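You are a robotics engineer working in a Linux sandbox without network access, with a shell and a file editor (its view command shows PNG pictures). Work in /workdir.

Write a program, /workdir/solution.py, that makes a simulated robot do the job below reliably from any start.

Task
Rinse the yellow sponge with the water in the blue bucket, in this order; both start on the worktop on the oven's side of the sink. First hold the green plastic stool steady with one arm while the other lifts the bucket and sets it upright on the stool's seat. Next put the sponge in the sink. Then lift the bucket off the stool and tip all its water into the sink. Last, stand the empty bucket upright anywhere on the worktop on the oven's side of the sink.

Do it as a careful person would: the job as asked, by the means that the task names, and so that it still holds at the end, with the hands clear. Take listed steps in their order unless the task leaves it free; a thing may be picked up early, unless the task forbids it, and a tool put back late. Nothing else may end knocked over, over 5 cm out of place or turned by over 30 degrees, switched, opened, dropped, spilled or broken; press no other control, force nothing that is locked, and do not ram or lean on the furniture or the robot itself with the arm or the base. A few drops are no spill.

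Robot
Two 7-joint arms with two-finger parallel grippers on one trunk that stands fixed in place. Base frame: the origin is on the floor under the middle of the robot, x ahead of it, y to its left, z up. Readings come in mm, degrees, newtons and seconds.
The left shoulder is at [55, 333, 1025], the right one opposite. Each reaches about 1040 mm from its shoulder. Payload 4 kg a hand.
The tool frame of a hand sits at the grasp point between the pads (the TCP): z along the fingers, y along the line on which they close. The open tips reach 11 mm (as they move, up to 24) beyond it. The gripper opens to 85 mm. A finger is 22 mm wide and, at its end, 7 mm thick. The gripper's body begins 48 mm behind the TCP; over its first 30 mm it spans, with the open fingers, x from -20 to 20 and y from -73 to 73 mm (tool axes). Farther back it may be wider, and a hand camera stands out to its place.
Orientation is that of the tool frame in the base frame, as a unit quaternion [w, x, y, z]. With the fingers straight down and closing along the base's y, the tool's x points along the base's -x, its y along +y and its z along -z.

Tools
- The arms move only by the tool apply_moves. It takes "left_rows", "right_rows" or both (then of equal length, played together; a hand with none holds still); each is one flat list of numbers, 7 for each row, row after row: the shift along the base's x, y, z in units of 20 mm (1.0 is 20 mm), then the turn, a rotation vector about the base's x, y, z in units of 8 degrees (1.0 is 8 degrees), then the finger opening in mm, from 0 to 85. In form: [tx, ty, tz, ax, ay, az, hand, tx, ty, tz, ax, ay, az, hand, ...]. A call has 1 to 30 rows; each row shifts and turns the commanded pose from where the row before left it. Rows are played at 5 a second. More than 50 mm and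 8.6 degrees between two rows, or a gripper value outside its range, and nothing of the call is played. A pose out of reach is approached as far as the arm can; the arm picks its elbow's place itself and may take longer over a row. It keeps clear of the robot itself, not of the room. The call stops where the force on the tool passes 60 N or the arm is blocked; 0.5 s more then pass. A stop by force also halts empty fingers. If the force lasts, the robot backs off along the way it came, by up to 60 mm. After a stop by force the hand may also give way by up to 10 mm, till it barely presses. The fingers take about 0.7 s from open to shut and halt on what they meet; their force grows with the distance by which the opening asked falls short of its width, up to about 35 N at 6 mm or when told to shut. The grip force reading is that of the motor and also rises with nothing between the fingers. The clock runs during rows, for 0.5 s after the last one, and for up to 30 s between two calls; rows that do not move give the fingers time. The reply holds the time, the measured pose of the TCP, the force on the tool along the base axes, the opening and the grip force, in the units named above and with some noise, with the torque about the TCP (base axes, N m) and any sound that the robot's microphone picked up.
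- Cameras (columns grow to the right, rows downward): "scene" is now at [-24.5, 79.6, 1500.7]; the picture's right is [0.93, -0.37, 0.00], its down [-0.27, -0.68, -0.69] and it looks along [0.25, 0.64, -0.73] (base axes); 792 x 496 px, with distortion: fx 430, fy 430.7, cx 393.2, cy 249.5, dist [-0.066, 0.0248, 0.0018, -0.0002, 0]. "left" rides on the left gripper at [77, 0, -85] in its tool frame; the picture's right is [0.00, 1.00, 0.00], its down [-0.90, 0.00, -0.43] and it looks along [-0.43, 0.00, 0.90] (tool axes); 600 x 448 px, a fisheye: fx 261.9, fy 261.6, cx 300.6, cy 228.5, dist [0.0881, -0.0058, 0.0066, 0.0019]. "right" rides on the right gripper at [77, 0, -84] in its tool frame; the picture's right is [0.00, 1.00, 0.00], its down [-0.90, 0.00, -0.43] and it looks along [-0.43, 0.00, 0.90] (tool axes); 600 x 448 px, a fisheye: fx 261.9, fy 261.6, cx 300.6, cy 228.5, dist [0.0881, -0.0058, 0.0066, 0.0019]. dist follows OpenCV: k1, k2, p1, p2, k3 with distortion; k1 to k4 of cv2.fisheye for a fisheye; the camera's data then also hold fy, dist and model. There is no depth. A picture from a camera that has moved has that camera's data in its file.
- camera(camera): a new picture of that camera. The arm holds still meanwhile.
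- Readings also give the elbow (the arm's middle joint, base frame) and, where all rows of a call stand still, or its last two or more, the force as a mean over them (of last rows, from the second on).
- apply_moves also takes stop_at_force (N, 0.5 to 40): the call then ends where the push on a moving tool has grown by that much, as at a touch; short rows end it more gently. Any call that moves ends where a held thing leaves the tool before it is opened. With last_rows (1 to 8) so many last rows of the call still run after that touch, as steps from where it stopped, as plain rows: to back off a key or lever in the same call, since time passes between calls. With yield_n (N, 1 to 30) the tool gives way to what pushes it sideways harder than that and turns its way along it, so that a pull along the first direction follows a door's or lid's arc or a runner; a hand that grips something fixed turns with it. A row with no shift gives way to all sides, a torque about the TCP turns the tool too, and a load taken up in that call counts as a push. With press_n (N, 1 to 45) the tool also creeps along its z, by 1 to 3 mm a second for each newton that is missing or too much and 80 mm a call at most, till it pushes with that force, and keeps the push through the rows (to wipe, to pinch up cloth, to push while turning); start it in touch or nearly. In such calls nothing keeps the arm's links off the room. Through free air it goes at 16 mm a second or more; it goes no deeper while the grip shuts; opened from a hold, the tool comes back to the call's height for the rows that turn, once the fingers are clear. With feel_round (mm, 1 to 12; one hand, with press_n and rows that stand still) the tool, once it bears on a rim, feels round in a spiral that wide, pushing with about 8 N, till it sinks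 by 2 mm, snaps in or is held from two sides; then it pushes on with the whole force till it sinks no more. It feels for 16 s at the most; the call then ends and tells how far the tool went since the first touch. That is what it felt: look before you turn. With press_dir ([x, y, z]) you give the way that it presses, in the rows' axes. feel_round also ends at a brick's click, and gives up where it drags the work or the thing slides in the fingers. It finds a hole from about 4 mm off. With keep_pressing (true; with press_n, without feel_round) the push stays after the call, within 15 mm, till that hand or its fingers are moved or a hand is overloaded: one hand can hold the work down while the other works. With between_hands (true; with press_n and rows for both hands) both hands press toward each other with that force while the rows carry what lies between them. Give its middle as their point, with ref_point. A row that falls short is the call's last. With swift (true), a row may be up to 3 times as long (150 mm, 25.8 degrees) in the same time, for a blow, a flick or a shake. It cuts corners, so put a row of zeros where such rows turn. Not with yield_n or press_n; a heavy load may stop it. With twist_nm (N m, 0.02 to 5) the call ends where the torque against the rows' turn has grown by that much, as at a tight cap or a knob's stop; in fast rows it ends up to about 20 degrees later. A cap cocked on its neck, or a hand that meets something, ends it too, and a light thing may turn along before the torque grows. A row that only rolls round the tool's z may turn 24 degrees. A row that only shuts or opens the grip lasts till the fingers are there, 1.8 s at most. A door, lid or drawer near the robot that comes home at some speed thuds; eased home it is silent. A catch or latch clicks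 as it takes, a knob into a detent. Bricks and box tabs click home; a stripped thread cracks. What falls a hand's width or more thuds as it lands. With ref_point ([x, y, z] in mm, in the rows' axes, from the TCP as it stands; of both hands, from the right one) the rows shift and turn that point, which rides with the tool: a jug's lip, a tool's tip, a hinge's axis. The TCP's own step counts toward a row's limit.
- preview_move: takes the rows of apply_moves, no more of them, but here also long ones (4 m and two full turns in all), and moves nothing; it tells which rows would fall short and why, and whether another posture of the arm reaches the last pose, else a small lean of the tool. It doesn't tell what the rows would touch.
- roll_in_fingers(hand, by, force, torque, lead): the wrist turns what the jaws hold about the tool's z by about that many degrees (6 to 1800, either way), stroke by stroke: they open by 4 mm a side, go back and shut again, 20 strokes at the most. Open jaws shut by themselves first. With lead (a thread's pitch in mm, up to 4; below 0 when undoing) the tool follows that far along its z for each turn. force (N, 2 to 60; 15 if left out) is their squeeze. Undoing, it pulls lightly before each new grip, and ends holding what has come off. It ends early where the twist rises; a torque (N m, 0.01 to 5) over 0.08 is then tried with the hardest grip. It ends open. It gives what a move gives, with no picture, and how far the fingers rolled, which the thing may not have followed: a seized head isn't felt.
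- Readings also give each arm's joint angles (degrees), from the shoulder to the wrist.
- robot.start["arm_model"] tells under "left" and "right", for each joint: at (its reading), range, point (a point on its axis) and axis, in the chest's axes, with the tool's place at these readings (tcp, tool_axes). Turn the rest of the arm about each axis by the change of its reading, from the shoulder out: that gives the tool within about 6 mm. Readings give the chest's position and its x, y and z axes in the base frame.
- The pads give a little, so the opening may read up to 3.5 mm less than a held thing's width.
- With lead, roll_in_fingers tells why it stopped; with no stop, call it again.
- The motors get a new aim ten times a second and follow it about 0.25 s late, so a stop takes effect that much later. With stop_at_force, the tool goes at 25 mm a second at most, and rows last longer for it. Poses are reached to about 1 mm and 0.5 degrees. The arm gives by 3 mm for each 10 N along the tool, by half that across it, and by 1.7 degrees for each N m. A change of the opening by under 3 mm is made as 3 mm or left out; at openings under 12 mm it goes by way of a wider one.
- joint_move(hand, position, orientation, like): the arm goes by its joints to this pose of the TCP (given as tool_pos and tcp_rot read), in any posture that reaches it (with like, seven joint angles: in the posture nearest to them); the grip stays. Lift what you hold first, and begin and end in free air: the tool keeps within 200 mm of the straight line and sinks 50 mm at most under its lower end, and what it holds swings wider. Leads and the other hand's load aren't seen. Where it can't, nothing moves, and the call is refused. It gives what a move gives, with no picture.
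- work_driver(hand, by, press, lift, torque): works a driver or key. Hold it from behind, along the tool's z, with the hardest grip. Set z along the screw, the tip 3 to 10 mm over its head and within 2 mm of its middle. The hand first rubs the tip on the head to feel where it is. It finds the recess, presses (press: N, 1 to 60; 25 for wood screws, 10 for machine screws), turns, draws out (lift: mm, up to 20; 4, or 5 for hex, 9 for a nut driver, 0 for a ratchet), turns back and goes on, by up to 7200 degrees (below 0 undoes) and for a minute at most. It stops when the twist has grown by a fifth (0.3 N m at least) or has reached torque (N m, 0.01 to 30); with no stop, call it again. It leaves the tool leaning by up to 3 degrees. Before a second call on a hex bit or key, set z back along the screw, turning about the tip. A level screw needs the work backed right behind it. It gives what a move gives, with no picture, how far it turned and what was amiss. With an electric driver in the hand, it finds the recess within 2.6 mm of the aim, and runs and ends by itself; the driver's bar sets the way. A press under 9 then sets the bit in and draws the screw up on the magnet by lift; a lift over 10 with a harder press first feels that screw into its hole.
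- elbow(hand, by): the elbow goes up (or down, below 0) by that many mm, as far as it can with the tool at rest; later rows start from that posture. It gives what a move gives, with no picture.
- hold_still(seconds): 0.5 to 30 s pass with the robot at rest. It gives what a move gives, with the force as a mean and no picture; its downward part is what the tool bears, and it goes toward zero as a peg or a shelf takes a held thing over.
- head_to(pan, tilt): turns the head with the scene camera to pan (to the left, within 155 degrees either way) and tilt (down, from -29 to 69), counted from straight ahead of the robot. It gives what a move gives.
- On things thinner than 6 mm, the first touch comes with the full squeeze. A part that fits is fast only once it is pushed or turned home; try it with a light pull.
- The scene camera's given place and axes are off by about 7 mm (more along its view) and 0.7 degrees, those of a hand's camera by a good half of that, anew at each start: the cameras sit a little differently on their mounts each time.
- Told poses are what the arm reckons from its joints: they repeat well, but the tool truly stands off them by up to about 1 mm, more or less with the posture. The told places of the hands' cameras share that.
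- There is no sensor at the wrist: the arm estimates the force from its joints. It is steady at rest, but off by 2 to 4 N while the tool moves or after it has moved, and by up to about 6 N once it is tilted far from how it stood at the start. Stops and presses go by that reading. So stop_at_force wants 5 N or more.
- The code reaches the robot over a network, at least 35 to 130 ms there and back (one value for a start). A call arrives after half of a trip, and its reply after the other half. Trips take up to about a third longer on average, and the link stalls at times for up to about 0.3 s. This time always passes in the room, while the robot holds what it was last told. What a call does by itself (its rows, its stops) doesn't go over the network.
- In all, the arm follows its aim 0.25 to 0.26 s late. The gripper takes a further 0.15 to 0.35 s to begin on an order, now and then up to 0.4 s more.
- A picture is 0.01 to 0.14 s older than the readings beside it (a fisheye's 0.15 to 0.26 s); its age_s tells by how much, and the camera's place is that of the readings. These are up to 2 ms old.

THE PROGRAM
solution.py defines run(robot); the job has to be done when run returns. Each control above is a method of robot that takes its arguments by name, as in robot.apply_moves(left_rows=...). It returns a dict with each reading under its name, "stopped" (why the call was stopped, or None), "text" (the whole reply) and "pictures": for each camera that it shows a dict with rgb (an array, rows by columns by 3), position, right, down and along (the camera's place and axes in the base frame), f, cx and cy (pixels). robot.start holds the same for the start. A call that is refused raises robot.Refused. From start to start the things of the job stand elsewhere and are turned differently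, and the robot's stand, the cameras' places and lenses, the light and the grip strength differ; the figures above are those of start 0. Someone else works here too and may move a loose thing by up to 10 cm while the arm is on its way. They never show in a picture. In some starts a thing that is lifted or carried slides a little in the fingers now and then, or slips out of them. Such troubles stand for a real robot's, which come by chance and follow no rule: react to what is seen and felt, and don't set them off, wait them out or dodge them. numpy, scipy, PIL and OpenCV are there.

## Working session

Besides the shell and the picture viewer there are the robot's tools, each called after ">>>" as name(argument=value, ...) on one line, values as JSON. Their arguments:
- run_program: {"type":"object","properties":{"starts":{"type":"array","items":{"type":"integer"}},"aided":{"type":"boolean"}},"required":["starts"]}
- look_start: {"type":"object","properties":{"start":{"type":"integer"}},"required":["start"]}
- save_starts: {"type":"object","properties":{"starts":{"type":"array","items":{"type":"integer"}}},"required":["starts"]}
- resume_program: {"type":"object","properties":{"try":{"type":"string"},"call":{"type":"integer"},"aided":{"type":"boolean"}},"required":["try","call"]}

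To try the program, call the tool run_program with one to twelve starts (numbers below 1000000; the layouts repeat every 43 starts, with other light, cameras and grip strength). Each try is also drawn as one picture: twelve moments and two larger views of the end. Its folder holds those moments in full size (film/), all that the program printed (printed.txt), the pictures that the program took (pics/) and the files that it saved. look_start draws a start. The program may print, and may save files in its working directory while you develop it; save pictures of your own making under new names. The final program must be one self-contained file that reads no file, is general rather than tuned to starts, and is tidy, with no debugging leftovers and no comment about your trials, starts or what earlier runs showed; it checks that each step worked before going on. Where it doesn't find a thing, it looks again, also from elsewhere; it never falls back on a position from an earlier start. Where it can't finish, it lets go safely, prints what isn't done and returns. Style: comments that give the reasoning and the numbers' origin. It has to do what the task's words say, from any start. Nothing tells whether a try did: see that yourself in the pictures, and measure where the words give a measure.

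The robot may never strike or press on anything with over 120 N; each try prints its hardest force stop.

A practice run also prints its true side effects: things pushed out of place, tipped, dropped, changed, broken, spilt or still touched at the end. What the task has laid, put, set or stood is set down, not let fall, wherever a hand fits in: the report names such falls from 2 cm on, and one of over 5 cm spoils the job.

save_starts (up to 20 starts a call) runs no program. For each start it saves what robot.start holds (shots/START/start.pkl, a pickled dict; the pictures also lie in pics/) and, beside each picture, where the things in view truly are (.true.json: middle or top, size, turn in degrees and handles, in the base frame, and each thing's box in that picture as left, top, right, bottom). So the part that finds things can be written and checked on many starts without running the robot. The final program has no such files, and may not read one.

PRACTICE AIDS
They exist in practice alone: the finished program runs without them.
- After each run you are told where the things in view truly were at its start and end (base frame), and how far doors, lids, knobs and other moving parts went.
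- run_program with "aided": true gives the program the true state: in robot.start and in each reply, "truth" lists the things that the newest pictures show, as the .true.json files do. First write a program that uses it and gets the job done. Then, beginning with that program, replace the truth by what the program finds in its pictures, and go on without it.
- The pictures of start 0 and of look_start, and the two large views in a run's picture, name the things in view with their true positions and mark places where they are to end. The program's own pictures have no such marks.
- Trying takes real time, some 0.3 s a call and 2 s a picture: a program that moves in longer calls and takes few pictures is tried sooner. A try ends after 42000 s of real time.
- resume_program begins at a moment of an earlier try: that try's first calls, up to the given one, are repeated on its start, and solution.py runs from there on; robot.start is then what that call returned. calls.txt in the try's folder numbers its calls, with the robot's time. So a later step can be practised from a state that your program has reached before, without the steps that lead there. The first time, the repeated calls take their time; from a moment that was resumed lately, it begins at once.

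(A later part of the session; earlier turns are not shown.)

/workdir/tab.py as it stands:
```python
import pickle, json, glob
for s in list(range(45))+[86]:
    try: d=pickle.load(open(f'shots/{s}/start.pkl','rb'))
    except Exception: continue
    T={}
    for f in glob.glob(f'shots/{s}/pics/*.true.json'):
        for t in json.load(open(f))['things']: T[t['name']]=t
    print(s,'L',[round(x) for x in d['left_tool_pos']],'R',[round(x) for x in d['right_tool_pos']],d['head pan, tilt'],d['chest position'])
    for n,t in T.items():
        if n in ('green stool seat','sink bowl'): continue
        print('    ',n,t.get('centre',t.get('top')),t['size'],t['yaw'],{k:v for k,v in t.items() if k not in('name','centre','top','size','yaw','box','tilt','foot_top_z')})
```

```bash
cd /workdir; sed -i "s/t\['size'\],t\['yaw'\]/t.get('size'),t.get('yaw')/" tab.py; python3 tab.py
```

```text
0 L [301, 452, 1195] R [459, 16, 1161] [68.4, 46.6] [-0.2, -0.2, 1024.9]
     plastic stool [555.0, 163.0, 225.0] [356.0, 356.0, 450.0] -11.0 {}
     bucket [147.0, 628.0, 1042.0] [280.0, 276.0, 265.0] -140.0 {}
     sink bowl inside [622.0, 793.0, 740.0] [436.0, 346.0] 0.0 {}
     left baking unit worktop [-6.0, 788.0, 910.0] [659.0, 596.0] 0.0 {}
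1 L [352, 414, 1187] R [460, 11, 1159] [36.9, 49.1] [0.1, 0.0, 1024.8]
     plastic stool [14.0, 598.0, 225.0] [356.0, 356.0, 450.0] -168.0 {}
     bucket [458.0, 624.0, 1042.0] [280.0, 276.0, 265.0] 99.0 {}
     sponge [796.0, 634.0, 926.0] None None {'corners': [[747.0, 612.0, 927.0], [797.0, 580.0, 913.0], [845.0, 656.0, 913.0], [795.0, 688.0, 913.0]], 'top_z': 942.0}
     sink bowl inside [543.0, 178.0, 740.0] [436.0, 346.0] -90.0 {}
     tap spout [700.0, 178.0, 1182.0] None None {'handles': [[588.0, 178.0, 1146.0]], 'moves': 'turns', 'axis': [0.0, 0.0, 1.0], 'pivot': [778.0, 178.0, 1002.0], 'now': 0.0, 'shut_open': [0.0, 60.0]}
     bucket handle [589.0, 644.0, 1148.0] None None {'handles': [[602.0, 646.0, 1147.0]], 'moves': 'turns', 'axis': [-0.15, 0.99, 0.0], 'pivot': [458.0, 624.0, 1155.0], 'now': 93.0, 'shut_open': [93.0, -93.0]}
     tap lever [778.0, 118.0, 982.0] None None {'handles': [[778.0, 113.0, 1048.0]], 'moves': 'turns', 'axis': [0.0, -1.0, 0.0], 'pivot': [778.0, 132.0, 962.0], 'now': -0.0, 'shut_open': [0.0, 40.0]}
2 L [458, -31, 1160] R [390, -491, 1160] [-4.9, 52.0] [-0.0, 0.0, 1024.8]
     plastic stool [140.0, -613.0, 225.0] [356.0, 356.0, 450.0] -5.0 {}
     bucket [579.0, -174.0, 1042.0] [280.0, 276.0, 265.0] 90.0 {}
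     sponge [877.0, -274.0, 926.0] None None {'corners': [[829.0, -249.0, 927.0], [836.0, -309.0, 913.0], [925.0, -298.0, 913.0], [918.0, -238.0, 913.0]], 'top_z': 942.0}
     sink bowl inside [743.0, -622.0, 740.0] [436.0, 346.0] -90.0 {}
     left baking unit worktop [738.0, 7.0, 910.0] [659.0, 596.0] -90.0 {}
     kitchen scale tare button [524.0, 68.0, 929.0] None None {'handles': [[524.0, 68.0, 931.0]], 'moves': 'slides', 'axis': [0.0, 0.0, -1.0], 'now': -0.0, 'shut_open': [0.0, 2.0]}
     bucket handle [712.0, -175.0, 1148.0] None None {'handles': [[725.0, -175.0, 1147.0]], 'moves': 'turns', 'axis': [0.01, 1.0, 0.0], 'pivot': [579.0, -174.0, 1155.0], 'now': 93.0, 'shut_open': [93.0, -93.0]}
     kitchen scale [610.0, 123.0, 919.0] [170.0, 220.0, 18.0] -90.0 {}
     top baking unit drawer [675.0, 45.0, 787.0] None None {'handles': [[430.0, 44.0, 805.0]], 'moves': 'slides', 'axis': [-1.0, 0.0, 0.0], 'now': 0.0, 'shut_open': [0.0, 475.0]}
3 L [399, 471, 1160] R [369, 72, 1188] [67.3, 49.3] [0.1, -0.1, 1024.6]
     plastic stool [579.0, 255.0, 225.0] [356.0, 356.0, 450.0] -9.0 {}
     bucket [208.0, 747.0, 1042.0] [280.0, 276.0, 265.0] -84.0 {}
     sponge [110.0, 963.0, 926.0] None None {'corners': [[81.0, 918.0, 913.0], [163.0, 953.0, 913.0], [140.0, 1008.0, 927.0], [57.0, 973.0, 939.0]], 'top_z': 942.0}
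     sink bowl inside [672.0, 793.0, 740.0] [436.0, 346.0] 0.0 {}
     left baking unit worktop [44.0, 788.0, 910.0] [659.0, 596.0] 0.0 {}
     bucket handle [76.0, 733.0, 1148.0] None None {'handles': [[63.0, 732.0, 1147.0]], 'moves': 'turns', 'axis': [0.1, -0.99, 0.0], 'pivot': [208.0, 747.0, 1155.0], 'now': 93.0, 'shut_open': [93.0, -93.0]}
4 L [458, -44, 1160] R [349, -417, 1212] [-15.1, 48.2] [0.1, -0.1, 1024.8]
     plastic stool [263.0, -449.0, 225.0] [356.0, 356.0, 450.0] 65.0 {}
     bucket [713.0, -150.0, 1042.0] [280.0, 276.0, 265.0] 65.0 {}
     sponge [963.0, -170.0, 926.0] None None {'corners': [[919.0, -139.0, 913.0], [951.0, -222.0, 927.0], [1007.0, -201.0, 913.0], [975.0, -117.0, 913.0]], 'top_z': 942.0}
     sink bowl inside [843.0, -622.0, 740.0] [436.0, 346.0] -90.0 {}
     left baking unit worktop [838.0, 7.0, 910.0] [659.0, 596.0] -90.0 {}
     kitchen scale tare button [662.0, 145.0, 929.0] None None {'handles': [[662.0, 145.0, 931.0]], 'moves': 'slides', 'axis': [0.0, 0.0, -1.0], 'now': -0.0, 'shut_open': [0.0, 2.0]}
     kitchen scale [748.0, 200.0, 919.0] [170.0, 220.0, 18.0] -90.0 {}
5 L [379, 499, 1160] R [459, 35, 1160] [31.1, 47.9] [-0.1, 0.0, 1024.9]
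     plastic stool [125.0, 613.0, 225.0] [356.0, 356.0, 450.0] 95.0 {}
     bucket [518.0, 696.0, 1042.0] [280.0, 276.0, 265.0] -55.0 {}
     sponge [837.0, 604.0, 926.0] None None {'corners': [[783.0, 605.0, 913.0], [816.0, 555.0, 913.0], [891.0, 603.0, 939.0], [858.0, 653.0, 913.0]], 'top_z': 942.0}
     sink bowl inside [593.0, 228.0, 740.0] [436.0, 346.0] -90.0 {}
     bucket handle [410.0, 619.0, 1148.0] None None {'handles': [[399.0, 612.0, 1147.0]], 'moves': 'turns', 'axis': [0.58, -0.82, 0.0], 'pivot': [518.0, 696.0, 1155.0], 'now': 93.0, 'shut_open': [93.0, -93.0]}
     tap spout [750.0, 228.0, 1182.0] None None {'handles': [[638.0, 228.0, 1146.0]], 'moves': 'turns', 'axis': [0.0, 0.0, 1.0], 'pivot': [828.0, 228.0, 1002.0], 'now': 0.0, 'shut_open': [0.0, 60.0]}
     pastry brush [460.0, -320.0, 916.0] [206.0, 36.0, 11.0] -178.0 {'handles': [[499.0, -319.0, 915.0]]}
     tap lever [828.0, 168.0, 982.0] None None {'handles': [[828.0, 163.0, 1048.0]], 'moves': 'turns', 'axis': [0.0, -1.0, 0.0], 'pivot': [828.0, 182.0, 962.0], 'now': -0.0, 'shut_open': [0.0, 40.0]}
6 L [340, 424, 1193] R [372, 51, 1193] [76.1, 48.9] [-0.2, -0.1, 1024.8]
     plastic stool [434.0, 242.0, 225.0] [356.0, 356.0, 450.0] -26.0 {}
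     bucket [226.0, 676.0, 1042.0] [280.0, 276.0, 265.0] 144.0 {}
     sponge [69.0, 1009.0, 926.0] None None {'corners': [[54.0, 957.0, 913.0], [123.0, 1015.0, 927.0], [85.0, 1061.0, 913.0], [16.0, 1003.0, 913.0]], 'top_z': 942.0}
     sink bowl inside [672.0, 843.0, 740.0] [436.0, 346.0] 0.0 {}
     left baking unit worktop [44.0, 838.0, 910.0] [659.0, 596.0] 0.0 {}
     bucket handle [304.0, 784.0, 1148.0] None None {'handles': [[311.0, 794.0, 1147.0]], 'moves': 'turns', 'axis': [-0.81, 0.58, 0.0], 'pivot': [226.0, 676.0, 1155.0], 'now': 93.0, 'shut_open': [93.0, -93.0]}
7 L [313, 338, 1216] R [372, 56, 1191] [50.8, 49.8] [-0.0, -0.0, 1024.8]
     plastic stool [494.0, 69.0, 225.0] [356.0, 356.0, 450.0] 163.0 {}
     bucket [374.0, 592.0, 1042.0] [280.0, 276.0, 265.0] 179.0 {}
     sponge [197.0, 1034.0, 926.0] None None {'corners': [[167.0, 989.0, 913.0], [250.0, 1023.0, 913.0], [228.0, 1079.0, 913.0], [145.0, 1045.0, 927.0]], 'top_z': 942.0}
     left baking unit worktop [144.0, 788.0, 910.0] [659.0, 596.0] 0.0 {}
     bucket handle [377.0, 725.0, 1148.0] None None {'handles': [[378.0, 738.0, 1147.0]], 'moves': 'turns', 'axis': [-1.0, 0.02, 0.0], 'pivot': [374.0, 592.0, 1155.0], 'now': 93.0, 'shut_open': [93.0, -93.0]}
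8 L [64, 680, 1203] R [457, 51, 1160] [37.7, 46.1] [-0.1, -0.0, 1024.6]
     plastic stool [34.0, 665.0, 225.0] [356.0, 356.0, 450.0] -102.0 {}
     bucket [528.0, 772.0, 1042.0] [280.0, 276.0, 265.0] 81.0 {}
     sponge [765.0, 857.0, 926.0] None None {'corners': [[731.0, 899.0, 913.0], [739.0, 810.0, 913.0], [799.0, 816.0, 927.0], [790.0, 905.0, 939.0]], 'top_z': 942.0}
     sink bowl inside [543.0, 278.0, 740.0] [436.0, 346.0] -90.0 {}
     left baking unit worktop [538.0, 907.0, 910.0] [659.0, 596.0] -90.0 {}
     tap spout [700.0, 278.0, 1182.0] None None {'handles': [[588.0, 278.0, 1146.0]], 'moves': 'turns', 'axis': [0.0, 0.0, 1.0], 'pivot': [778.0, 278.0, 1002.0], 'now': 0.0, 'shut_open': [0.0, 60.0]}
     tap lever [778.0, 219.0, 982.0] None None {'handles': [[778.0, 213.0, 1048.0]], 'moves': 'turns', 'axis': [0.0, -1.0, 0.0], 'pivot': [778.0, 232.0, 962.0], 'now': -0.0, 'shut_open': [0.0, 40.0]}
     pastry brush [410.0, -270.0, 916.0] [206.0, 36.0, 11.0] -178.0 {'handles': [[449.0, -268.0, 915.0]]}
     washing-up liquid [750.0, -220.0, 1022.0] [78.0, 50.0, 225.0] -90.0 {}
9 L [450, 437, 1160] R [376, -4, 1160] [40.8, 50.2] [-0.1, -0.1, 1024.9]
     plastic stool [414.0, -240.0, 225.0] [356.0, 356.0, 450.0] -13.0 {}
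     bucket [403.0, 472.0, 1042.0] [280.0, 276.0, 265.0] -135.0 {}
     sponge [653.0, 643.0, 926.0] None None {'corners': [[622.0, 599.0, 913.0], [681.0, 597.0, 927.0], [684.0, 687.0, 939.0], [624.0, 688.0, 927.0]], 'top_z': 942.0}
     sink bowl inside [895.0, 227.0, 740.0] [436.0, 346.0] -45.0 {}
     bucket handle [309.0, 566.0, 1148.0] None None {'handles': [[300.0, 576.0, 1147.0]], 'moves': 'turns', 'axis': [-0.71, -0.71, 0.0], 'pivot': [403.0, 472.0, 1155.0], 'now': 93.0, 'shut_open': [93.0, -93.0]}
     kitchen scale [244.0, 689.0, 919.0] [170.0, 220.0, 18.0] -45.0 {}
     top baking unit drawer [375.0, 650.0, 787.0] None None {'handles': [[202.0, 477.0, 805.0]], 'moves': 'slides', 'axis': [-0.71, -0.71, 0.0], 'now': 0.0, 'shut_open': [0.0, 475.0]}
10 L [301, 348, 1278] R [375, 32, 1160] [38.2, 50.7] [-0.1, -0.0, 1024.7]
     plastic stool [479.0, -85.0, 225.0] [356.0, 356.0, 450.0] 148.0 {}
     bucket [494.0, 385.0, 1042.0] [280.0, 276.0, 265.0] -136.0 {}
     sink bowl inside [895.0, 227.0, 740.0] [436.0, 346.0] -45.0 {}
     left baking unit worktop [447.0, 668.0, 910.0] [659.0, 596.0] -45.0 {}
     bucket handle [401.0, 480.0, 1148.0] None None {'handles': [[392.0, 489.0, 1147.0]], 'moves': 'turns', 'axis': [-0.72, -0.7, 0.0], 'pivot': [494.0, 385.0, 1155.0], 'now': 93.0, 'shut_open': [93.0, -93.0]}
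     kitchen scale tare button [259.0, 553.0, 929.0] None None {'handles': [[259.0, 553.0, 931.0]], 'moves': 'slides', 'axis': [0.0, 0.0, -1.0], 'now': -0.0, 'shut_open': [0.0, 2.0]}
11 L [316, 334, 1233] R [457, 49, 1160] [65.3, 47.0] [0.1, -0.0, 1024.7]
     plastic stool [492.0, 181.0, 225.0] [356.0, 356.0, 450.0] 84.0 {}
     bucket [403.0, 660.0, 1042.0] [280.0, 276.0, 265.0] 99.0 {}
     sponge [306.0, 956.0, 926.0] None None {'corners': [[321.0, 904.0, 913.0], [349.0, 989.0, 927.0], [291.0, 1008.0, 913.0], [264.0, 922.0, 913.0]], 'top_z': 942.0}
     sink bowl inside [822.0, 843.0, 740.0] [436.0, 346.0] 0.0 {}
     left baking unit worktop [194.0, 838.0, 910.0] [659.0, 596.0] 0.0 {}
     bucket handle [534.0, 680.0, 1148.0] None None {'handles': [[547.0, 682.0, 1147.0]], 'moves': 'turns', 'axis': [-0.15, 0.99, 0.0], 'pivot': [403.0, 660.0, 1155.0], 'now': 93.0, 'shut_open': [93.0, -93.0]}
12 L [398, 444, 1160] R [369, 71, 1161] [73.2, 48.3] [0.0, 0.1, 1024.9]
     plastic stool [392.0, 209.0, 225.0] [356.0, 356.0, 450.0] -154.0 {}
     bucket [166.0, 711.0, 1042.0] [280.0, 276.0, 265.0] 22.0 {}
     sponge [296.0, 967.0, 926.0] None None {'corners': [[302.0, 913.0, 913.0], [344.0, 993.0, 913.0], [290.0, 1020.0, 913.0], [249.0, 941.0, 939.0]], 'top_z': 942.0}
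     sink bowl inside [672.0, 793.0, 740.0] [436.0, 346.0] 0.0 {}
     left baking unit worktop [44.0, 788.0, 910.0] [659.0, 596.0] 0.0 {}
     bucket handle [216.0, 588.0, 1148.0] None None {'handles': [[221.0, 576.0, 1147.0]], 'moves': 'turns', 'axis': [0.93, 0.37, 0.0], 'pivot': [166.0, 711.0, 1155.0], 'now': 93.0, 'shut_open': [93.0, -93.0]}
13 L [406, 422, 1160] R [459, 10, 1160] [44.7, 46.0] [-0.0, 0.1, 1024.7]
     plastic stool [5.0, 676.0, 225.0] [356.0, 356.0, 450.0] 150.0 {}
     bucket [429.0, 812.0, 1042.0] [280.0, 276.0, 265.0] -139.0 {}
     sponge [773.0, 894.0, 926.0] None None {'corners': [[728.0, 924.0, 913.0], [728.0, 865.0, 913.0], [817.0, 864.0, 939.0], [818.0, 924.0, 913.0]], 'top_z': 942.0}
     sink bowl inside [593.0, 328.0, 740.0] [436.0, 346.0] -90.0 {}
     pastry brush [460.0, -220.0, 916.0] [206.0, 36.0, 11.0] -178.0 {'handles': [[499.0, -218.0, 915.0]]}
     tap spout [750.0, 328.0, 1182.0] None None {'handles': [[638.0, 328.0, 1146.0]], 'moves': 'turns', 'axis': [0.0, 0.0, 1.0], 'pivot': [828.0, 328.0, 1002.0], 'now': 0.0, 'shut_open': [0.0, 60.0]}
     oil pot [420.0, -330.0, 933.0] [90.0, 88.0, 46.0] 90.0 {}
     washing-up liquid [800.0, -170.0, 1022.0] [78.0, 50.0, 225.0] -90.0 {}
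14 L [366, 490, 1160] R [460, 9, 1160] [57.6, 47.4] [0.2, -0.1, 1025.0]
     plastic stool [482.0, 108.0, 225.0] [356.0, 356.0, 450.0] 128.0 {}
     bucket [342.0, 600.0, 1042.0] [280.0, 276.0, 265.0] 94.0 {}
     sink bowl inside [772.0, 793.0, 740.0] [436.0, 346.0] 0.0 {}
     bucket handle [475.0, 608.0, 1148.0] None None {'handles': [[488.0, 609.0, 1147.0]], 'moves': 'turns', 'axis': [-0.06, 1.0, 0.0], 'pivot': [342.0, 600.0, 1155.0], 'now': 93.0, 'shut_open': [93.0, -93.0]}
     kitchen scale [30.0, 660.0, 919.0] [170.0, 220.0, 18.0] 0.0 {}
15 L [346, 419, 1192] R [460, 7, 1160] [40.2, 50.2] [0.1, -0.0, 1024.8]
     plastic stool [-10.0, 630.0, 225.0] [356.0, 356.0, 450.0] 143.0 {}
     bucket [543.0, 721.0, 1042.0] [280.0, 276.0, 265.0] 178.0 {}
     sponge [791.0, 723.0, 926.0] None None {'corners': [[737.0, 726.0, 913.0], [809.0, 672.0, 913.0], [845.0, 720.0, 927.0], [773.0, 774.0, 939.0]], 'top_z': 942.0}
     sink bowl inside [693.0, 328.0, 740.0] [436.0, 346.0] -90.0 {}
     pastry brush [560.0, -220.0, 916.0] [206.0, 36.0, 11.0] -178.0 {'handles': [[599.0, -219.0, 915.0]]}
     oil pot [520.0, -330.0, 933.0] [90.0, 88.0, 46.0] 90.0 {}
16 L [323, 328, 1212] R [458, -36, 1160] [35.3, 48.9] [0.1, -0.0, 1024.9]
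     plastic stool [418.0, -204.0, 225.0] [356.0, 356.0, 450.0] -112.0 {}
     bucket [413.0, 404.0, 1042.0] [280.0, 276.0, 265.0] -136.0 {}
     sponge [709.0, 513.0, 926.0] None None {'corners': [[676.0, 470.0, 913.0], [761.0, 498.0, 927.0], [742.0, 555.0, 913.0], [657.0, 527.0, 913.0]], 'top_z': 942.0}
     sink bowl inside [895.0, 227.0, 740.0] [436.0, 346.0] -45.0 {}
     bucket handle [321.0, 500.0, 1148.0] None None {'handles': [[311.0, 509.0, 1147.0]], 'moves': 'turns', 'axis': [-0.72, -0.7, 0.0], 'pivot': [413.0, 404.0, 1155.0], 'now': 93.0, 'shut_open': [93.0, -93.0]}
     kitchen scale tare button [147.0, 564.0, 929.0] None None {'handles': [[147.0, 564.0, 931.0]], 'moves': 'slides', 'axis': [0.0, 0.0, -1.0], 'now': -0.0, 'shut_open': [0.0, 2.0]}
17 L [296, 456, 1187] R [372, 54, 1160] [65.4, 49.8] [-0.0, -0.1, 1024.9]
     plastic stool [434.0, 167.0, 225.0] [356.0, 356.0, 450.0] -58.0 {}
     bucket [194.0, 695.0, 1042.0] [280.0, 276.0, 265.0] 19.0 {}
     sink bowl inside [672.0, 793.0, 740.0] [436.0, 346.0] 0.0 {}
     bucket handle [237.0, 569.0, 1148.0] None None {'handles': [[241.0, 557.0, 1147.0]], 'moves': 'turns', 'axis': [0.95, 0.32, 0.0], 'pivot': [194.0, 695.0, 1155.0], 'now': 93.0, 'shut_open': [93.0, -93.0]}
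18 L [295, 457, 1191] R [457, 48, 1160] [37.6, 48.9] [-0.2, 0.0, 1024.8]
     plastic stool [397.0, -169.0, 225.0] [356.0, 356.0, 450.0] 69.0 {}
     bucket [476.0, 517.0, 1042.0] [280.0, 276.0, 265.0] 109.0 {}
     sponge [625.0, 805.0, 926.0] None None {'corners': [[608.0, 754.0, 913.0], [666.0, 769.0, 913.0], [642.0, 856.0, 927.0], [584.0, 840.0, 913.0]], 'top_z': 942.0}
     sink bowl inside [895.0, 227.0, 740.0] [436.0, 346.0] -45.0 {}
     left baking unit worktop [447.0, 668.0, 910.0] [659.0, 596.0] -45.0 {}
     bucket handle [601.0, 561.0, 1148.0] None None {'handles': [[613.0, 565.0, 1147.0]], 'moves': 'turns', 'axis': [-0.33, 0.94, 0.0], 'pivot': [476.0, 517.0, 1155.0], 'now': 93.0, 'shut_open': [93.0, -93.0]}
     kitchen scale tare button [169.0, 643.0, 929.0] None None {'handles': [[169.0, 643.0, 931.0]], 'moves': 'slides', 'axis': [0.0, 0.0, -1.0], 'now': -0.0, 'shut_open': [0.0, 2.0]}
< truncated lines 142-191 >
... scale tare button [-2.0, 574.0, 929.0] None None {'handles': [[-2.0, 574.0, 931.0]], 'moves': 'slides', 'axis': [0.0, 0.0, -1.0], 'now': -0.0, 'shut_open': [0.0, 2.0]}
26 L [322, 438, 1220] R [369, 73, 1160] [78.0, 50.6] [0.2, -0.1, 1024.9]
     plastic stool [484.0, 124.0, 225.0] [356.0, 356.0, 450.0] -30.0 {}
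     bucket [193.0, 615.0, 1042.0] [280.0, 276.0, 265.0] 60.0 {}
     sponge [126.0, 1002.0, 926.0] None None {'corners': [[88.0, 964.0, 913.0], [176.0, 981.0, 913.0], [164.0, 1040.0, 927.0], [77.0, 1022.0, 939.0]], 'top_z': 942.0}
     sink bowl inside [622.0, 793.0, 740.0] [436.0, 346.0] 0.0 {}
     left baking unit worktop [-6.0, 788.0, 910.0] [659.0, 596.0] 0.0 {}
     bucket handle [308.0, 548.0, 1148.0] None None {'handles': [[319.0, 542.0, 1147.0]], 'moves': 'turns', 'axis': [0.5, 0.86, 0.0], 'pivot': [193.0, 615.0, 1155.0], 'now': 93.0, 'shut_open': [93.0, -93.0]}
27 L [363, 461, 1160] R [460, 3, 1159] [26.6, 51.1] [0.0, -0.1, 1024.9]
     plastic stool [70.0, 570.0, 225.0] [356.0, 356.0, 450.0] -132.0 {}
     bucket [515.0, 715.0, 1042.0] [280.0, 276.0, 265.0] 170.0 {}
     sponge [765.0, 664.0, 926.0] None None {'corners': [[713.0, 677.0, 939.0], [733.0, 621.0, 927.0], [817.0, 651.0, 913.0], [797.0, 707.0, 927.0]], 'top_z': 942.0}
     sink bowl inside [593.0, 228.0, 740.0] [436.0, 346.0] -90.0 {}
     tap spout [750.0, 228.0, 1182.0] None None {'handles': [[638.0, 228.0, 1146.0]], 'moves': 'turns', 'axis': [0.0, 0.0, 1.0], 'pivot': [828.0, 228.0, 1002.0], 'now': 0.0, 'shut_open': [0.0, 60.0]}
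     pastry brush [460.0, -320.0, 916.0] [206.0, 36.0, 11.0] -178.0 {'handles': [[499.0, -319.0, 915.0]]}
     bucket handle [538.0, 846.0, 1148.0] None None {'handles': [[541.0, 858.0, 1147.0]], 'moves': 'turns', 'axis': [-0.98, 0.18, 0.0], 'pivot': [515.0, 715.0, 1155.0], 'now': 93.0, 'shut_open': [93.0, -93.0]}
     tap lever [828.0, 168.0, 982.0] None None {'handles': [[828.0, 163.0, 1048.0]], 'moves': 'turns', 'axis': [0.0, -1.0, 0.0], 'pivot': [828.0, 182.0, 962.0], 'now': -0.0, 'shut_open': [0.0, 40.0]}
28 L [361, 106, 1160] R [314, -207, 1209] [0.6, 46.6] [-0.1, 0.0, 1024.9]
     plastic stool [316.0, -356.0, 225.0] [356.0, 356.0, 450.0] -130.0 {}
     bucket [739.0, 205.0, 1042.0] [280.0, 276.0, 265.0] 176.0 {}
     sponge [1007.0, -43.0, 926.0] None None {'corners': [[959.0, -18.0, 927.0], [966.0, -78.0, 913.0], [1055.0, -68.0, 913.0], [1048.0, -8.0, 913.0]], 'top_z': 942.0}
29 L [376, -24, 1222] R [388, -493, 1160] [-69.9, 49.6] [0.0, 0.2, 1024.9]
     plastic stool [480.0, -177.0, 225.0] [356.0, 356.0, 450.0] 141.0 {}
     bucket [741.0, -725.0, 1042.0] [280.0, 276.0, 265.0] -93.0 {}
     sponge [528.0, -849.0, 926.0] None None {'corners': [[531.0, -795.0, 927.0], [477.0, -866.0, 913.0], [525.0, -903.0, 927.0], [579.0, -832.0, 939.0]], 'top_z': 942.0}
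     sink bowl inside [128.0, -893.0, 740.0] [436.0, 346.0] 180.0 {}
     bucket handle [608.0, -718.0, 1148.0] None None {'handles': [[595.0, -718.0, 1147.0]], 'moves': 'turns', 'axis': [-0.05, -1.0, 0.0], 'pivot': [741.0, -725.0, 1155.0], 'now': 93.0, 'shut_open': [93.0, -93.0]}
30 L [376, -1, 1228] R [326, -324, 1208] [-8.5, 47.5] [0.1, -0.0, 1024.9]
     plastic stool [228.0, -527.0, 225.0] [356.0, 356.0, 450.0] 158.0 {}
     bucket [658.0, -133.0, 1042.0] [280.0, 276.0, 265.0] -141.0 {}
     sponge [975.0, 27.0, 926.0] None None {'corners': [[925.0, 7.0, 939.0], [975.0, -27.0, 913.0], [1025.0, 48.0, 913.0], [975.0, 81.0, 927.0]], 'top_z': 942.0}
     sink bowl inside [743.0, -622.0, 740.0] [436.0, 346.0] -90.0 {}
     left baking unit worktop [738.0, 7.0, 910.0] [659.0, 596.0] -90.0 {}
     bucket handle [574.0, -30.0, 1148.0] None None {'handles': [[566.0, -20.0, 1147.0]], 'moves': 'turns', 'axis': [-0.77, -0.63, 0.0], 'pivot': [658.0, -133.0, 1155.0], 'now': 93.0, 'shut_open': [93.0, -93.0]}
     kitchen scale tare button [524.0, 176.0, 929.0] None None {'handles': [[524.0, 176.0, 931.0]], 'moves': 'slides', 'axis': [0.0, 0.0, -1.0], 'now': -0.0, 'shut_open': [0.0, 2.0]}
     kitchen scale [610.0, 231.0, 919.0] [170.0, 220.0, 18.0] -90.0 {}
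31 L [346, 419, 1194] R [371, 62, 1191] [34.3, 47.3] [-0.1, 0.2, 1024.8]
     plastic stool [-4.0, 621.0, 225.0] [356.0, 356.0, 450.0] -127.0 {}
     bucket [449.0, 616.0, 1042.0] [280.0, 276.0, 265.0] 177.0 {}
     sponge [879.0, 634.0, 926.0] None None {'corners': [[826.0, 645.0, 927.0], [848.0, 590.0, 913.0], [932.0, 623.0, 913.0], [909.0, 679.0, 913.0]], 'top_z': 942.0}
     sink bowl inside [643.0, 178.0, 740.0] [436.0, 346.0] -90.0 {}
     bucket handle [457.0, 749.0, 1148.0] None None {'handles': [[458.0, 762.0, 1147.0]], 'moves': 'turns', 'axis': [-1.0, 0.06, 0.0], 'pivot': [449.0, 616.0, 1155.0], 'now': 93.0, 'shut_open': [93.0, -93.0]}
     tap spout [800.0, 178.0, 1182.0] None None {'handles': [[688.0, 178.0, 1146.0]], 'moves': 'turns', 'axis': [0.0, 0.0, 1.0], 'pivot': [878.0, 178.0, 1002.0], 'now': 0.0, 'shut_open': [0.0, 60.0]}
32 L [404, 496, 1160] R [372, 58, 1160] [73.5, 43.6] [-0.0, -0.0, 1024.5]
     plastic stool [558.0, 320.0, 225.0] [356.0, 356.0, 450.0] -1.0 {}
     bucket [238.0, 737.0, 1042.0] [280.0, 276.0, 265.0] 96.0 {}
     sink bowl inside [622.0, 793.0, 740.0] [436.0, 346.0] 0.0 {}
     left baking unit worktop [-6.0, 788.0, 910.0] [659.0, 596.0] 0.0 {}
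     bucket handle [370.0, 750.0, 1148.0] None None {'handles': [[383.0, 752.0, 1147.0]], 'moves': 'turns', 'axis': [-0.1, 0.99, 0.0], 'pivot': [238.0, 737.0, 1155.0], 'now': 93.0, 'shut_open': [93.0, -93.0]}
33 L [310, 446, 1160] R [459, 29, 1181] [75.7, 47.1] [0.0, -0.0, 1024.7]
     plastic stool [526.0, 131.0, 225.0] [356.0, 356.0, 450.0] 149.0 {}
     bucket [237.0, 774.0, 1042.0] [280.0, 276.0, 265.0] 77.0 {}
     sink bowl inside [722.0, 843.0, 740.0] [436.0, 346.0] 0.0 {}
     bucket handle [367.0, 744.0, 1148.0] None None {'handles': [[379.0, 741.0, 1147.0]], 'moves': 'turns', 'axis': [0.22, 0.97, 0.0], 'pivot': [237.0, 774.0, 1155.0], 'now': 93.0, 'shut_open': [93.0, -93.0]}
     kitchen scale tare button [-45.0, 557.0, 929.0] None None {'handles': [[-45.0, 557.0, 931.0]], 'moves': 'slides', 'axis': [0.0, 0.0, -1.0], 'now': -0.0, 'shut_open': [0.0, 2.0]}
34 L [309, 446, 1220] R [376, 10, 1228] [64.5, 45.9] [-0.1, 0.2, 1024.9]
     plastic stool [565.0, 38.0, 225.0] [356.0, 356.0, 450.0] 94.0 {}
     bucket [272.0, 642.0, 1042.0] [280.0, 276.0, 265.0] -168.0 {}
     sink bowl inside [672.0, 793.0, 740.0] [436.0, 346.0] 0.0 {}
35 L [376, 392, 1160] R [376, -26, 1160] [46.9, 49.0] [-0.0, -0.0, 1024.7]
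     plastic stool [465.0, -143.0, 225.0] [356.0, 356.0, 450.0] 83.0 {}
     bucket [619.0, 486.0, 1042.0] [280.0, 276.0, 265.0] 128.0 {}
     sink bowl inside [965.0, 227.0, 740.0] [436.0, 346.0] -45.0 {}
     left baking unit worktop [517.0, 668.0, 910.0] [659.0, 596.0] -45.0 {}
     kitchen scale tare button [328.0, 554.0, 929.0] None None {'handles': [[328.0, 554.0, 931.0]], 'moves': 'slides', 'axis': [0.0, 0.0, -1.0], 'now': -0.0, 'shut_open': [0.0, 2.0]}
     kitchen scale [350.0, 654.0, 919.0] [170.0, 220.0, 18.0] -45.0 {}
36 L [332, 430, 1197] R [457, 54, 1160] [67.8, 44.0] [-0.1, 0.1, 1024.8]
     plastic stool [605.0, 257.0, 225.0] [356.0, 356.0, 450.0] 30.0 {}
     bucket [171.0, 706.0, 1042.0] [280.0, 276.0, 265.0] -104.0 {}
     sink bowl inside [622.0, 793.0, 740.0] [436.0, 346.0] 0.0 {}
     left baking unit worktop [-6.0, 788.0, 910.0] [659.0, 596.0] 0.0 {}
     bucket handle [43.0, 739.0, 1148.0] None None {'handles': [[30.0, 742.0, 1147.0]], 'moves': 'turns', 'axis': [-0.25, -0.97, 0.0], 'pivot': [171.0, 706.0, 1155.0], 'now': 93.0, 'shut_open': [93.0, -93.0]}
37 L [338, 425, 1215] R [369, 70, 1160] [44.2, 55.0] [0.0, -0.1, 1024.5]
     plastic stool [35.0, 604.0, 225.0] [356.0, 356.0, 450.0] -162.0 {}
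     bucket [449.0, 583.0, 1042.0] [280.0, 276.0, 265.0] 32.0 {}
     sponge [725.0, 751.0, 926.0] None None {'corners': [[681.0, 782.0, 913.0], [713.0, 698.0, 939.0], [769.0, 720.0, 913.0], [737.0, 804.0, 913.0]], 'top_z': 942.0}
     sink bowl inside [543.0, 178.0, 740.0] [436.0, 346.0] -90.0 {}
     bucket handle [519.0, 470.0, 1148.0] None None {'handles': [[526.0, 459.0, 1147.0]], 'moves': 'turns', 'axis': [0.85, 0.53, 0.0], 'pivot': [449.0, 583.0, 1155.0], 'now': 93.0, 'shut_open': [93.0, -93.0]}
     tap spout [700.0, 178.0, 1182.0] None None {'handles': [[588.0, 178.0, 1146.0]], 'moves': 'turns', 'axis': [0.0, 0.0, 1.0], 'pivot': [778.0, 178.0, 1002.0], 'now': 0.0, 'shut_open': [0.0, 60.0]}
     tap lever [778.0, 118.0, 982.0] None None {'handles': [[778.0, 113.0, 1048.0]], 'moves': 'turns', 'axis': [0.0, -1.0, 0.0], 'pivot': [778.0, 132.0, 962.0], 'now': -0.0, 'shut_open': [0.0, 40.0]}
38 L [344, 421, 1201] R [372, 54, 1161] [34.0, 48.6] [-0.0, -0.1, 1024.6]
     plastic stool [468.0, -195.0, 225.0] [356.0, 356.0, 450.0] 6.0 {}
     bucket [558.0, 483.0, 1042.0] [280.0, 276.0, 265.0] 129.0 {}
     sponge [566.0, 769.0, 926.0] None None {'corners': [[512.0, 777.0, 913.0], [579.0, 717.0, 913.0], [619.0, 761.0, 913.0], [553.0, 822.0, 939.0]], 'top_z': 942.0}
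     sink bowl inside [895.0, 227.0, 740.0] [436.0, 346.0] -45.0 {}
     left baking unit worktop [447.0, 668.0, 910.0] [659.0, 596.0] -45.0 {}
     kitchen scale tare button [156.0, 573.0, 929.0] None None {'handles': [[156.0, 573.0, 931.0]], 'moves': 'slides', 'axis': [0.0, 0.0, -1.0], 'now': -0.0, 'shut_open': [0.0, 2.0]}
     kitchen scale [177.0, 672.0, 919.0] [170.0, 220.0, 18.0] -45.0 {}
39 L [360, 407, 1206] R [457, 50, 1160] [65.8, 49.9] [0.0, 0.1, 1024.7]
     plastic stool [397.0, 177.0, 225.0] [356.0, 356.0, 450.0] -148.0 {}
     bucket [208.0, 758.0, 1042.0] [280.0, 276.0, 265.0] 178.0 {}
     sink bowl inside [672.0, 843.0, 740.0] [436.0, 346.0] 0.0 {}
     left baking unit worktop [44.0, 838.0, 910.0] [659.0, 596.0] 0.0 {}
40 L [310, 447, 1201] R [458, 36, 1160] [67.4, 47.8] [-0.1, 0.1, 1024.7]
     plastic stool [509.0, 295.0, 225.0] [356.0, 356.0, 450.0] 160.0 {}
     bucket [284.0, 670.0, 1042.0] [280.0, 276.0, 265.0] -90.0 {}
     sink bowl inside [672.0, 793.0, 740.0] [436.0, 346.0] 0.0 {}
     left baking unit worktop [44.0, 788.0, 910.0] [659.0, 596.0] 0.0 {}
     bucket handle [152.0, 670.0, 1148.0] None None {'handles': [[138.0, 670.0, 1147.0]], 'moves': 'turns', 'axis': [0.0, -1.0, 0.0], 'pivot': [284.0, 670.0, 1155.0], 'now': 93.0, 'shut_open': [93.0, -93.0]}
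     kitchen scale tare button [-11.0, 574.0, 929.0] None None {'handles': [[-11.0, 574.0, 931.0]], 'moves': 'slides', 'axis': [0.0, 0.0, -1.0], 'now': -0.0, 'shut_open': [0.0, 2.0]}
41 L [370, -67, 1160] R [352, -472, 1160] [-16.2, 48.1] [0.0, -0.2, 1024.9]
     plastic stool [277.0, -419.0, 225.0] [356.0, 356.0, 450.0] -93.0 {}
     bucket [624.0, -254.0, 1042.0] [280.0, 276.0, 265.0] 58.0 {}
     sponge [920.0, -261.0, 926.0] None None {'corners': [[868.0, -275.0, 927.0], [913.0, -314.0, 913.0], [972.0, -246.0, 913.0], [927.0, -207.0, 913.0]], 'top_z': 942.0}
     sink bowl inside [793.0, -672.0, 740.0] [436.0, 346.0] -90.0 {}
     left baking unit worktop [788.0, -43.0, 910.0] [659.0, 596.0] -90.0 {}
     kitchen scale tare button [520.0, 95.0, 929.0] None None {'handles': [[520.0, 95.0, 931.0]], 'moves': 'slides', 'axis': [0.0, 0.0, -1.0], 'now': -0.0, 'shut_open': [0.0, 2.0]}
     kitchen scale [606.0, 150.0, 919.0] [170.0, 220.0, 18.0] -90.0 {}
     bucket handle [737.0, -324.0, 1148.0] None None {'handles': [[748.0, -331.0, 1147.0]], 'moves': 'turns', 'axis': [0.53, 0.85, 0.0], 'pivot': [624.0, -254.0, 1155.0], 'now': 93.0, 'shut_open': [93.0, -93.0]}
42 L [361, 407, 1193] R [459, -17, 1160] [34.1, 47.4] [0.1, 0.0, 1024.8]
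     plastic stool [494.0, -62.0, 225.0] [356.0, 356.0, 450.0] -42.0 {}
     bucket [492.0, 387.0, 1042.0] [280.0, 276.0, 265.0] 15.0 {}
     sponge [801.0, 691.0, 926.0] None None {'corners': [[806.0, 637.0, 913.0], [853.0, 675.0, 913.0], [796.0, 745.0, 939.0], [750.0, 707.0, 913.0]], 'top_z': 942.0}
     sink bowl inside [965.0, 156.0, 740.0] [436.0, 346.0] -45.0 {}
     left baking unit worktop [517.0, 597.0, 910.0] [659.0, 596.0] -45.0 {}
     bucket handle [527.0, 259.0, 1148.0] None None {'handles': [[530.0, 247.0, 1147.0]], 'moves': 'turns', 'axis': [0.97, 0.26, 0.0], 'pivot': [492.0, 387.0, 1155.0], 'now': 93.0, 'shut_open': [93.0, -93.0]}
     kitchen scale tare button [292.0, 568.0, 929.0] None None {'handles': [[292.0, 568.0, 931.0]], 'moves': 'slides', 'axis': [0.0, 0.0, -1.0], 'now': -0.0, 'shut_open': [0.0, 2.0]}
     kitchen scale [314.0, 668.0, 919.0] [170.0, 220.0, 18.0] -45.0 {}
     top baking unit drawer [446.0, 579.0, 787.0] None None {'handles': [[273.0, 406.0, 805.0]], 'moves': 'slides', 'axis': [-0.71, -0.71, 0.0], 'now': 0.0, 'shut_open': [0.0, 475.0]}
43 L [379, 513, 1160] R [459, 23, 1160] [67.8, 45.2] [0.0, 0.0, 1024.8]
     plastic stool [555.0, 163.0, 225.0] [356.0, 356.0, 450.0] -11.0 {}
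     bucket [147.0, 628.0, 1042.0] [280.0, 276.0, 265.0] -140.0 {}
     sink bowl inside [622.0, 793.0, 740.0] [436.0, 346.0] 0.0 {}
     left baking unit worktop [-6.0, 788.0, 910.0] [659.0, 596.0] 0.0 {}
     bucket handle [61.0, 729.0, 1148.0] None None {'handles': [[53.0, 739.0, 1147.0]], 'moves': 'turns', 'axis': [-0.76, -0.65, 0.0], 'pivot': [147.0, 628.0, 1155.0], 'now': 93.0, 'shut_open': [93.0, -93.0]}
44 L [325, 436, 1203] R [372, 55, 1160] [31.9, 49.3] [0.1, -0.0, 1024.8]
     plastic stool [14.0, 598.0, 225.0] [356.0, 356.0, 450.0] -168.0 {}
     bucket [458.0, 624.0, 1042.0] [280.0, 276.0, 265.0] 99.0 {}
     sponge [796.0, 634.0, 926.0] None None {'corners': [[747.0, 612.0, 927.0], [797.0, 580.0, 913.0], [845.0, 656.0, 913.0], [795.0, 688.0, 913.0]], 'top_z': 942.0}
     sink bowl inside [543.0, 178.0, 740.0] [436.0, 346.0] -90.0 {}
     bucket handle [589.0, 644.0, 1148.0] None None {'handles': [[602.0, 646.0, 1147.0]], 'moves': 'turns', 'axis': [-0.15, 0.99, 0.0], 'pivot': [458.0, 624.0, 1155.0], 'now': 93.0, 'shut_open': [93.0, -93.0]}
     tap spout [700.0, 178.0, 1182.0] None None {'handles': [[588.0, 178.0, 1146.0]], 'moves': 'turns', 'axis': [0.0, 0.0, 1.0], 'pivot': [778.0, 178.0, 1002.0], 'now': 0.0, 'shut_open': [0.0, 60.0]}
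     tap lever [778.0, 118.0, 982.0] None None {'handles': [[778.0, 113.0, 1048.0]], 'moves': 'turns', 'axis': [0.0, -1.0, 0.0], 'pivot': [778.0, 132.0, 962.0], 'now': -0.0, 'shut_open': [0.0, 40.0]}
86 L [359, 494, 1160] R [459, 14, 1160] [68.2, 46.6] [0.1, 0.0, 1024.7]
     plastic stool [555.0, 163.0, 225.0] [356.0, 356.0, 450.0] -11.0 {}
     bucket [147.0, 628.0, 1042.0] [280.0, 276.0, 265.0] -140.0 {}
     sink bowl inside [622.0, 793.0, 740.0] [436.0, 346.0] 0.0 {}
     left baking unit worktop [-6.0, 788.0, 910.0] [659.0, 596.0] 0.0 {}
     bucket handle [61.0, 729.0, 1148.0] None None {'handles': [[53.0, 739.0, 1147.0]], 'moves': 'turns', 'axis': [-0.76, -0.65, 0.0], 'pivot': [147.0, 628.0, 1155.0], 'now': 93.0, 'shut_open': [93.0, -93.0]}
```

```bash
cd /workdir; cat > mont.py <<'E'
import sys, cv2, numpy as np
def montage(files,out,cols=3,scale=1.0,labels=None):
    ims=[]
    for i,f in enumerate(files):
        im=cv2.imread(f) if isinstance(f,str) else f
        if scale!=1: im=cv2.resize(im,None,fx=scale,fy=scale,interpolation=cv2.INTER_AREA if scale<1 else cv2.INTER_CUBIC)
        im=im.copy()
        cv2.putText(im,labels[i] if labels else (f[-40:] if isinstance(f,str) else str(i)),(5,15),0,0.5,(0,255,255),1)
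        ims.append(im)
    h=max(i.shape[0] for i in ims); w=max(i.shape[1] for i in ims)
    rows=(len(ims)+cols-1)//cols
    M=np.zeros((rows*h,cols*w,3),np.uint8)
    for k,im in enumerate(ims):
        M[k//cols*h:k//cols*h+im.shape[0],k%cols*w:k%cols*w+im.shape[1]]=im
    cv2.imwrite(out,M)
if __name__=='__main__':
    montage(sys.argv[4:],sys.argv[1],int(sys.argv[2]),float(sys.argv[3]))
E
mkdir -p v; python3 mont.py v/a.png 3 0.8 shots/{1,2,3,5,8,9,28,29,30}/pics/000_scene.png; python3 tab.py | grep -E "^[0-9]|stool|bucket \[|sponge|sink" | sed -n '/^19/,/^26/p' | cut -c1-100
```

```text
19 L [390, 518, 1160] R [459, 32, 1160] [76.9, 51.1] [0.0, 0.0, 1024.8]
     plastic stool [490.0, 162.0, 225.0] [356.0, 356.0, 450.0] -77.0 {}
     bucket [256.0, 660.0, 1042.0] [280.0, 276.0, 265.0] -81.0 {}
     sponge [183.0, 1025.0, 926.0] None None {'corners': [[223.0, 988.0, 939.0], [233.0, 1047.0, 913
     sink bowl inside [672.0, 793.0, 740.0] [436.0, 346.0] 0.0 {}
20 L [277, 255, 1265] R [372, -54, 1160] [24.7, 47.8] [0.0, -0.1, 1024.8]
     plastic stool [467.0, -308.0, 225.0] [356.0, 356.0, 450.0] -65.0 {}
     bucket [583.0, 385.0, 1042.0] [280.0, 276.0, 265.0] 102.0 {}
     sponge [675.0, 682.0, 926.0] None None {'corners': [[636.0, 644.0, 927.0], [724.0, 661.0, 939.0
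     sink bowl inside [965.0, 156.0, 740.0] [436.0, 346.0] -45.0 {}
21 L [375, 443, 1160] R [371, 60, 1160] [31.3, 47.1] [-0.1, 0.2, 1024.9]
     plastic stool [6.0, 578.0, 225.0] [356.0, 356.0, 450.0] -104.0 {}
     bucket [580.0, 631.0, 1042.0] [280.0, 276.0, 265.0] -92.0 {}
     sponge [806.0, 749.0, 926.0] None None {'corners': [[762.0, 781.0, 913.0], [794.0, 697.0, 913.0
     sink bowl inside [593.0, 128.0, 740.0] [436.0, 346.0] -90.0 {}
22 L [390, 491, 1160] R [460, 6, 1160] [84.1, 46.1] [0.0, -0.1, 1024.8]
     plastic stool [427.0, 292.0, 225.0] [356.0, 356.0, 450.0] -81.0 {}
     bucket [235.0, 680.0, 1042.0] [280.0, 276.0, 265.0] -98.0 {}
     sink bowl inside [622.0, 843.0, 740.0] [436.0, 346.0] 0.0 {}
23 L [324, 437, 1160] R [458, 40, 1160] [35.0, 49.3] [-0.2, -0.0, 1024.9]
     plastic stool [392.0, -181.0, 225.0] [356.0, 356.0, 450.0] 151.0 {}
     bucket [494.0, 420.0, 1042.0] [280.0, 276.0, 265.0] 47.0 {}
     sponge [571.0, 775.0, 926.0] None None {'corners': [[566.0, 721.0, 913.0], [619.0, 750.0, 913.0
     sink bowl inside [895.0, 227.0, 740.0] [436.0, 346.0] -45.0 {}
24 L [271, 262, 1256] R [460, -16, 1160] [39.9, 49.6] [-0.0, -0.2, 1024.8]
     plastic stool [441.0, -120.0, 225.0] [356.0, 356.0, 450.0] -94.0 {}
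     bucket [581.0, 513.0, 1042.0] [280.0, 276.0, 265.0] -50.0 {}
     sponge [762.0, 658.0, 926.0] None None {'corners': [[737.0, 610.0, 913.0], [815.0, 654.0, 913.0
     sink bowl inside [965.0, 156.0, 740.0] [436.0, 346.0] -45.0 {}
25 L [305, 450, 1198] R [460, 18, 1160] [60.6, 49.0] [0.1, 0.1, 1024.9]
     plastic stool [513.0, 29.0, 225.0] [356.0, 356.0, 450.0] 103.0 {}
     bucket [213.0, 609.0, 1042.0] [280.0, 276.0, 265.0] 81.0 {}
     sink bowl inside [672.0, 793.0, 740.0] [436.0, 346.0] 0.0 {}
26 L [322, 438, 1220] R [369, 73, 1160] [78.0, 50.6] [0.2, -0.1, 1024.9]
```

View /workdir/v/a.png

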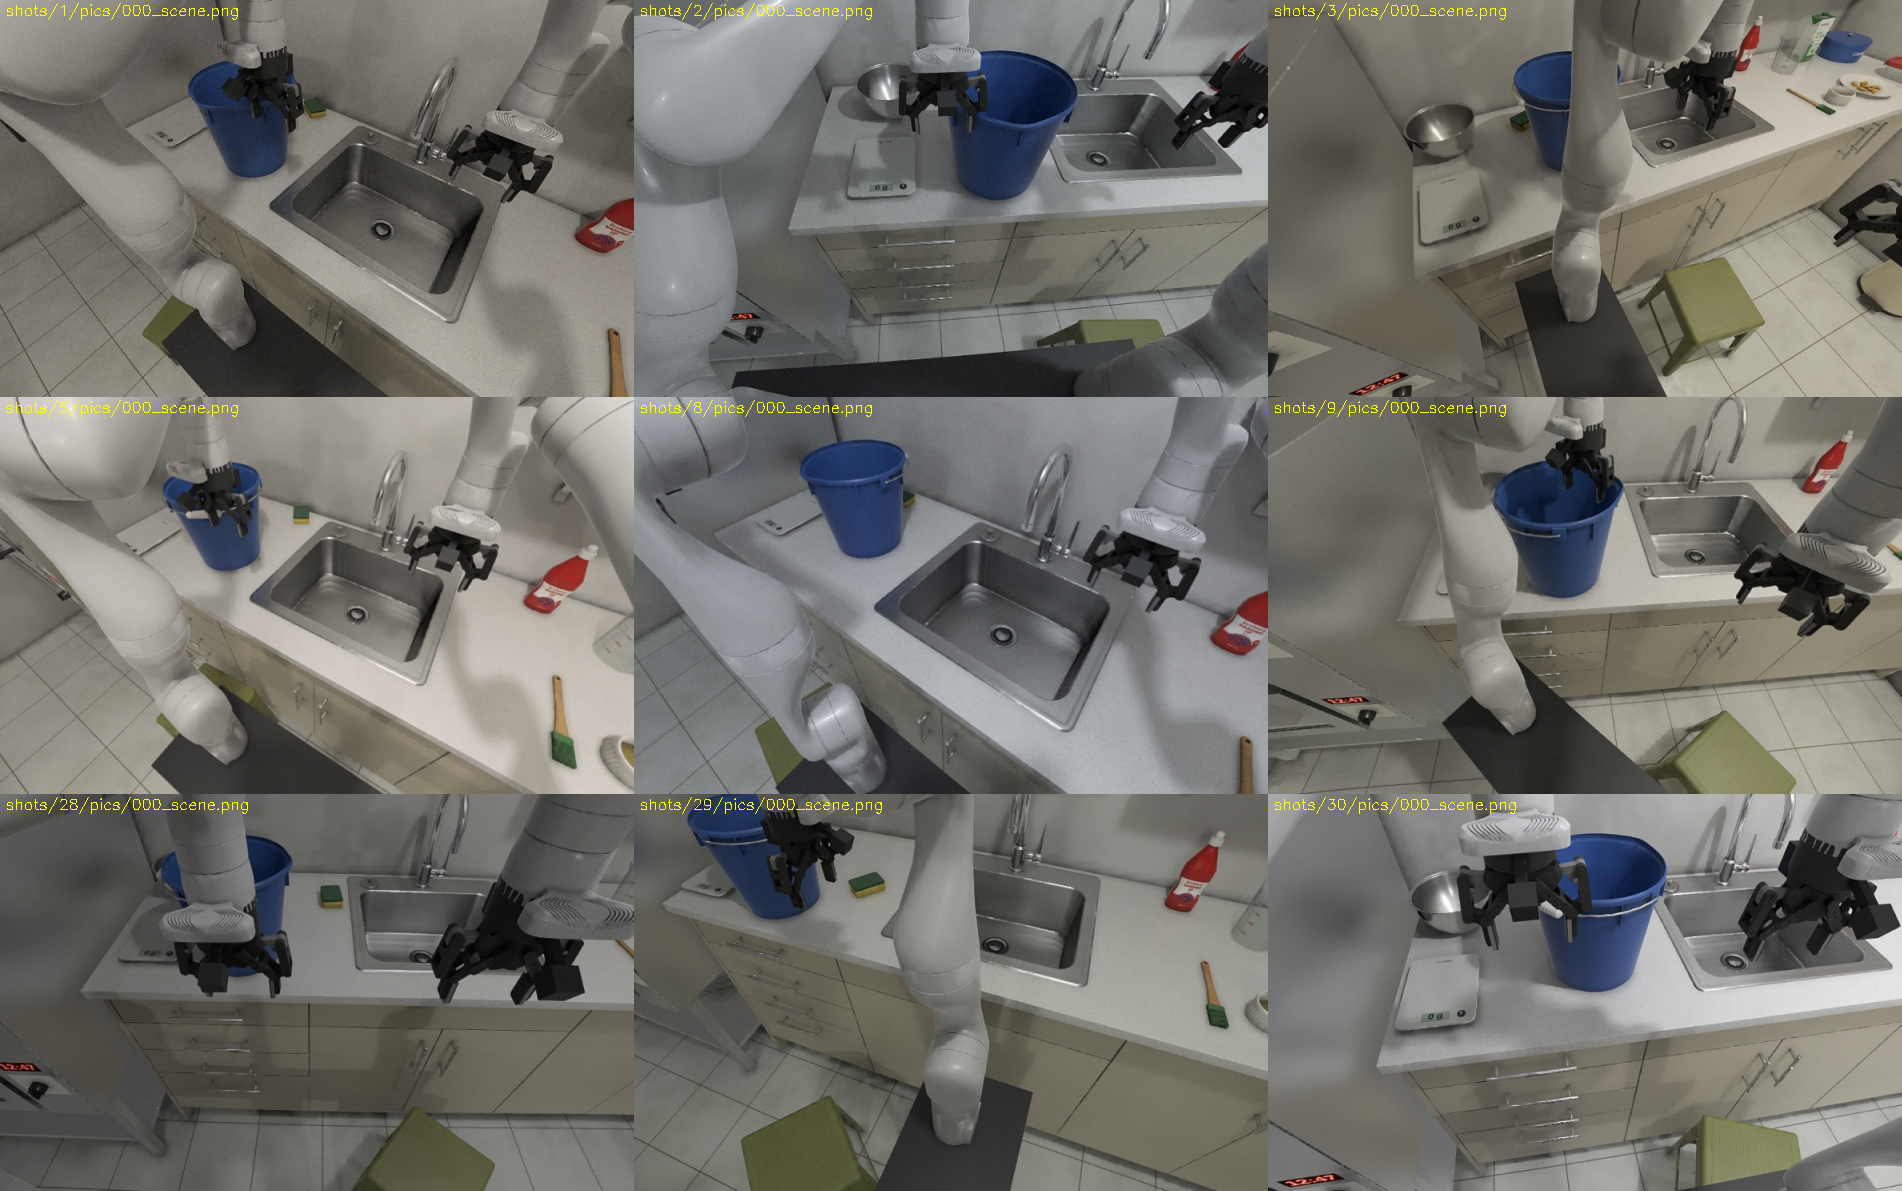

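```bash
cd /workdir; cat > solution.py <<'E'
import json
def run(robot):
    print([a for a in dir(robot) if not a.startswith('_')])
    for pan,tilt in [(0,69),(90,69),(-90,69),(150,60),(-150,60),(0,0),(60,0),(120,0),(120,35),(-60,30)]:
        r=robot.head_to(pan=pan,tilt=tilt)
        print(list(r.keys()), list(r.get('pictures',{}).keys()))
        if 'scene' not in r.get('pictures',{}):
            r=robot.camera(camera='scene')
        print(r['text'])
        print(json.dumps(r.get('truth')))
E
```

```text
(no output)
```

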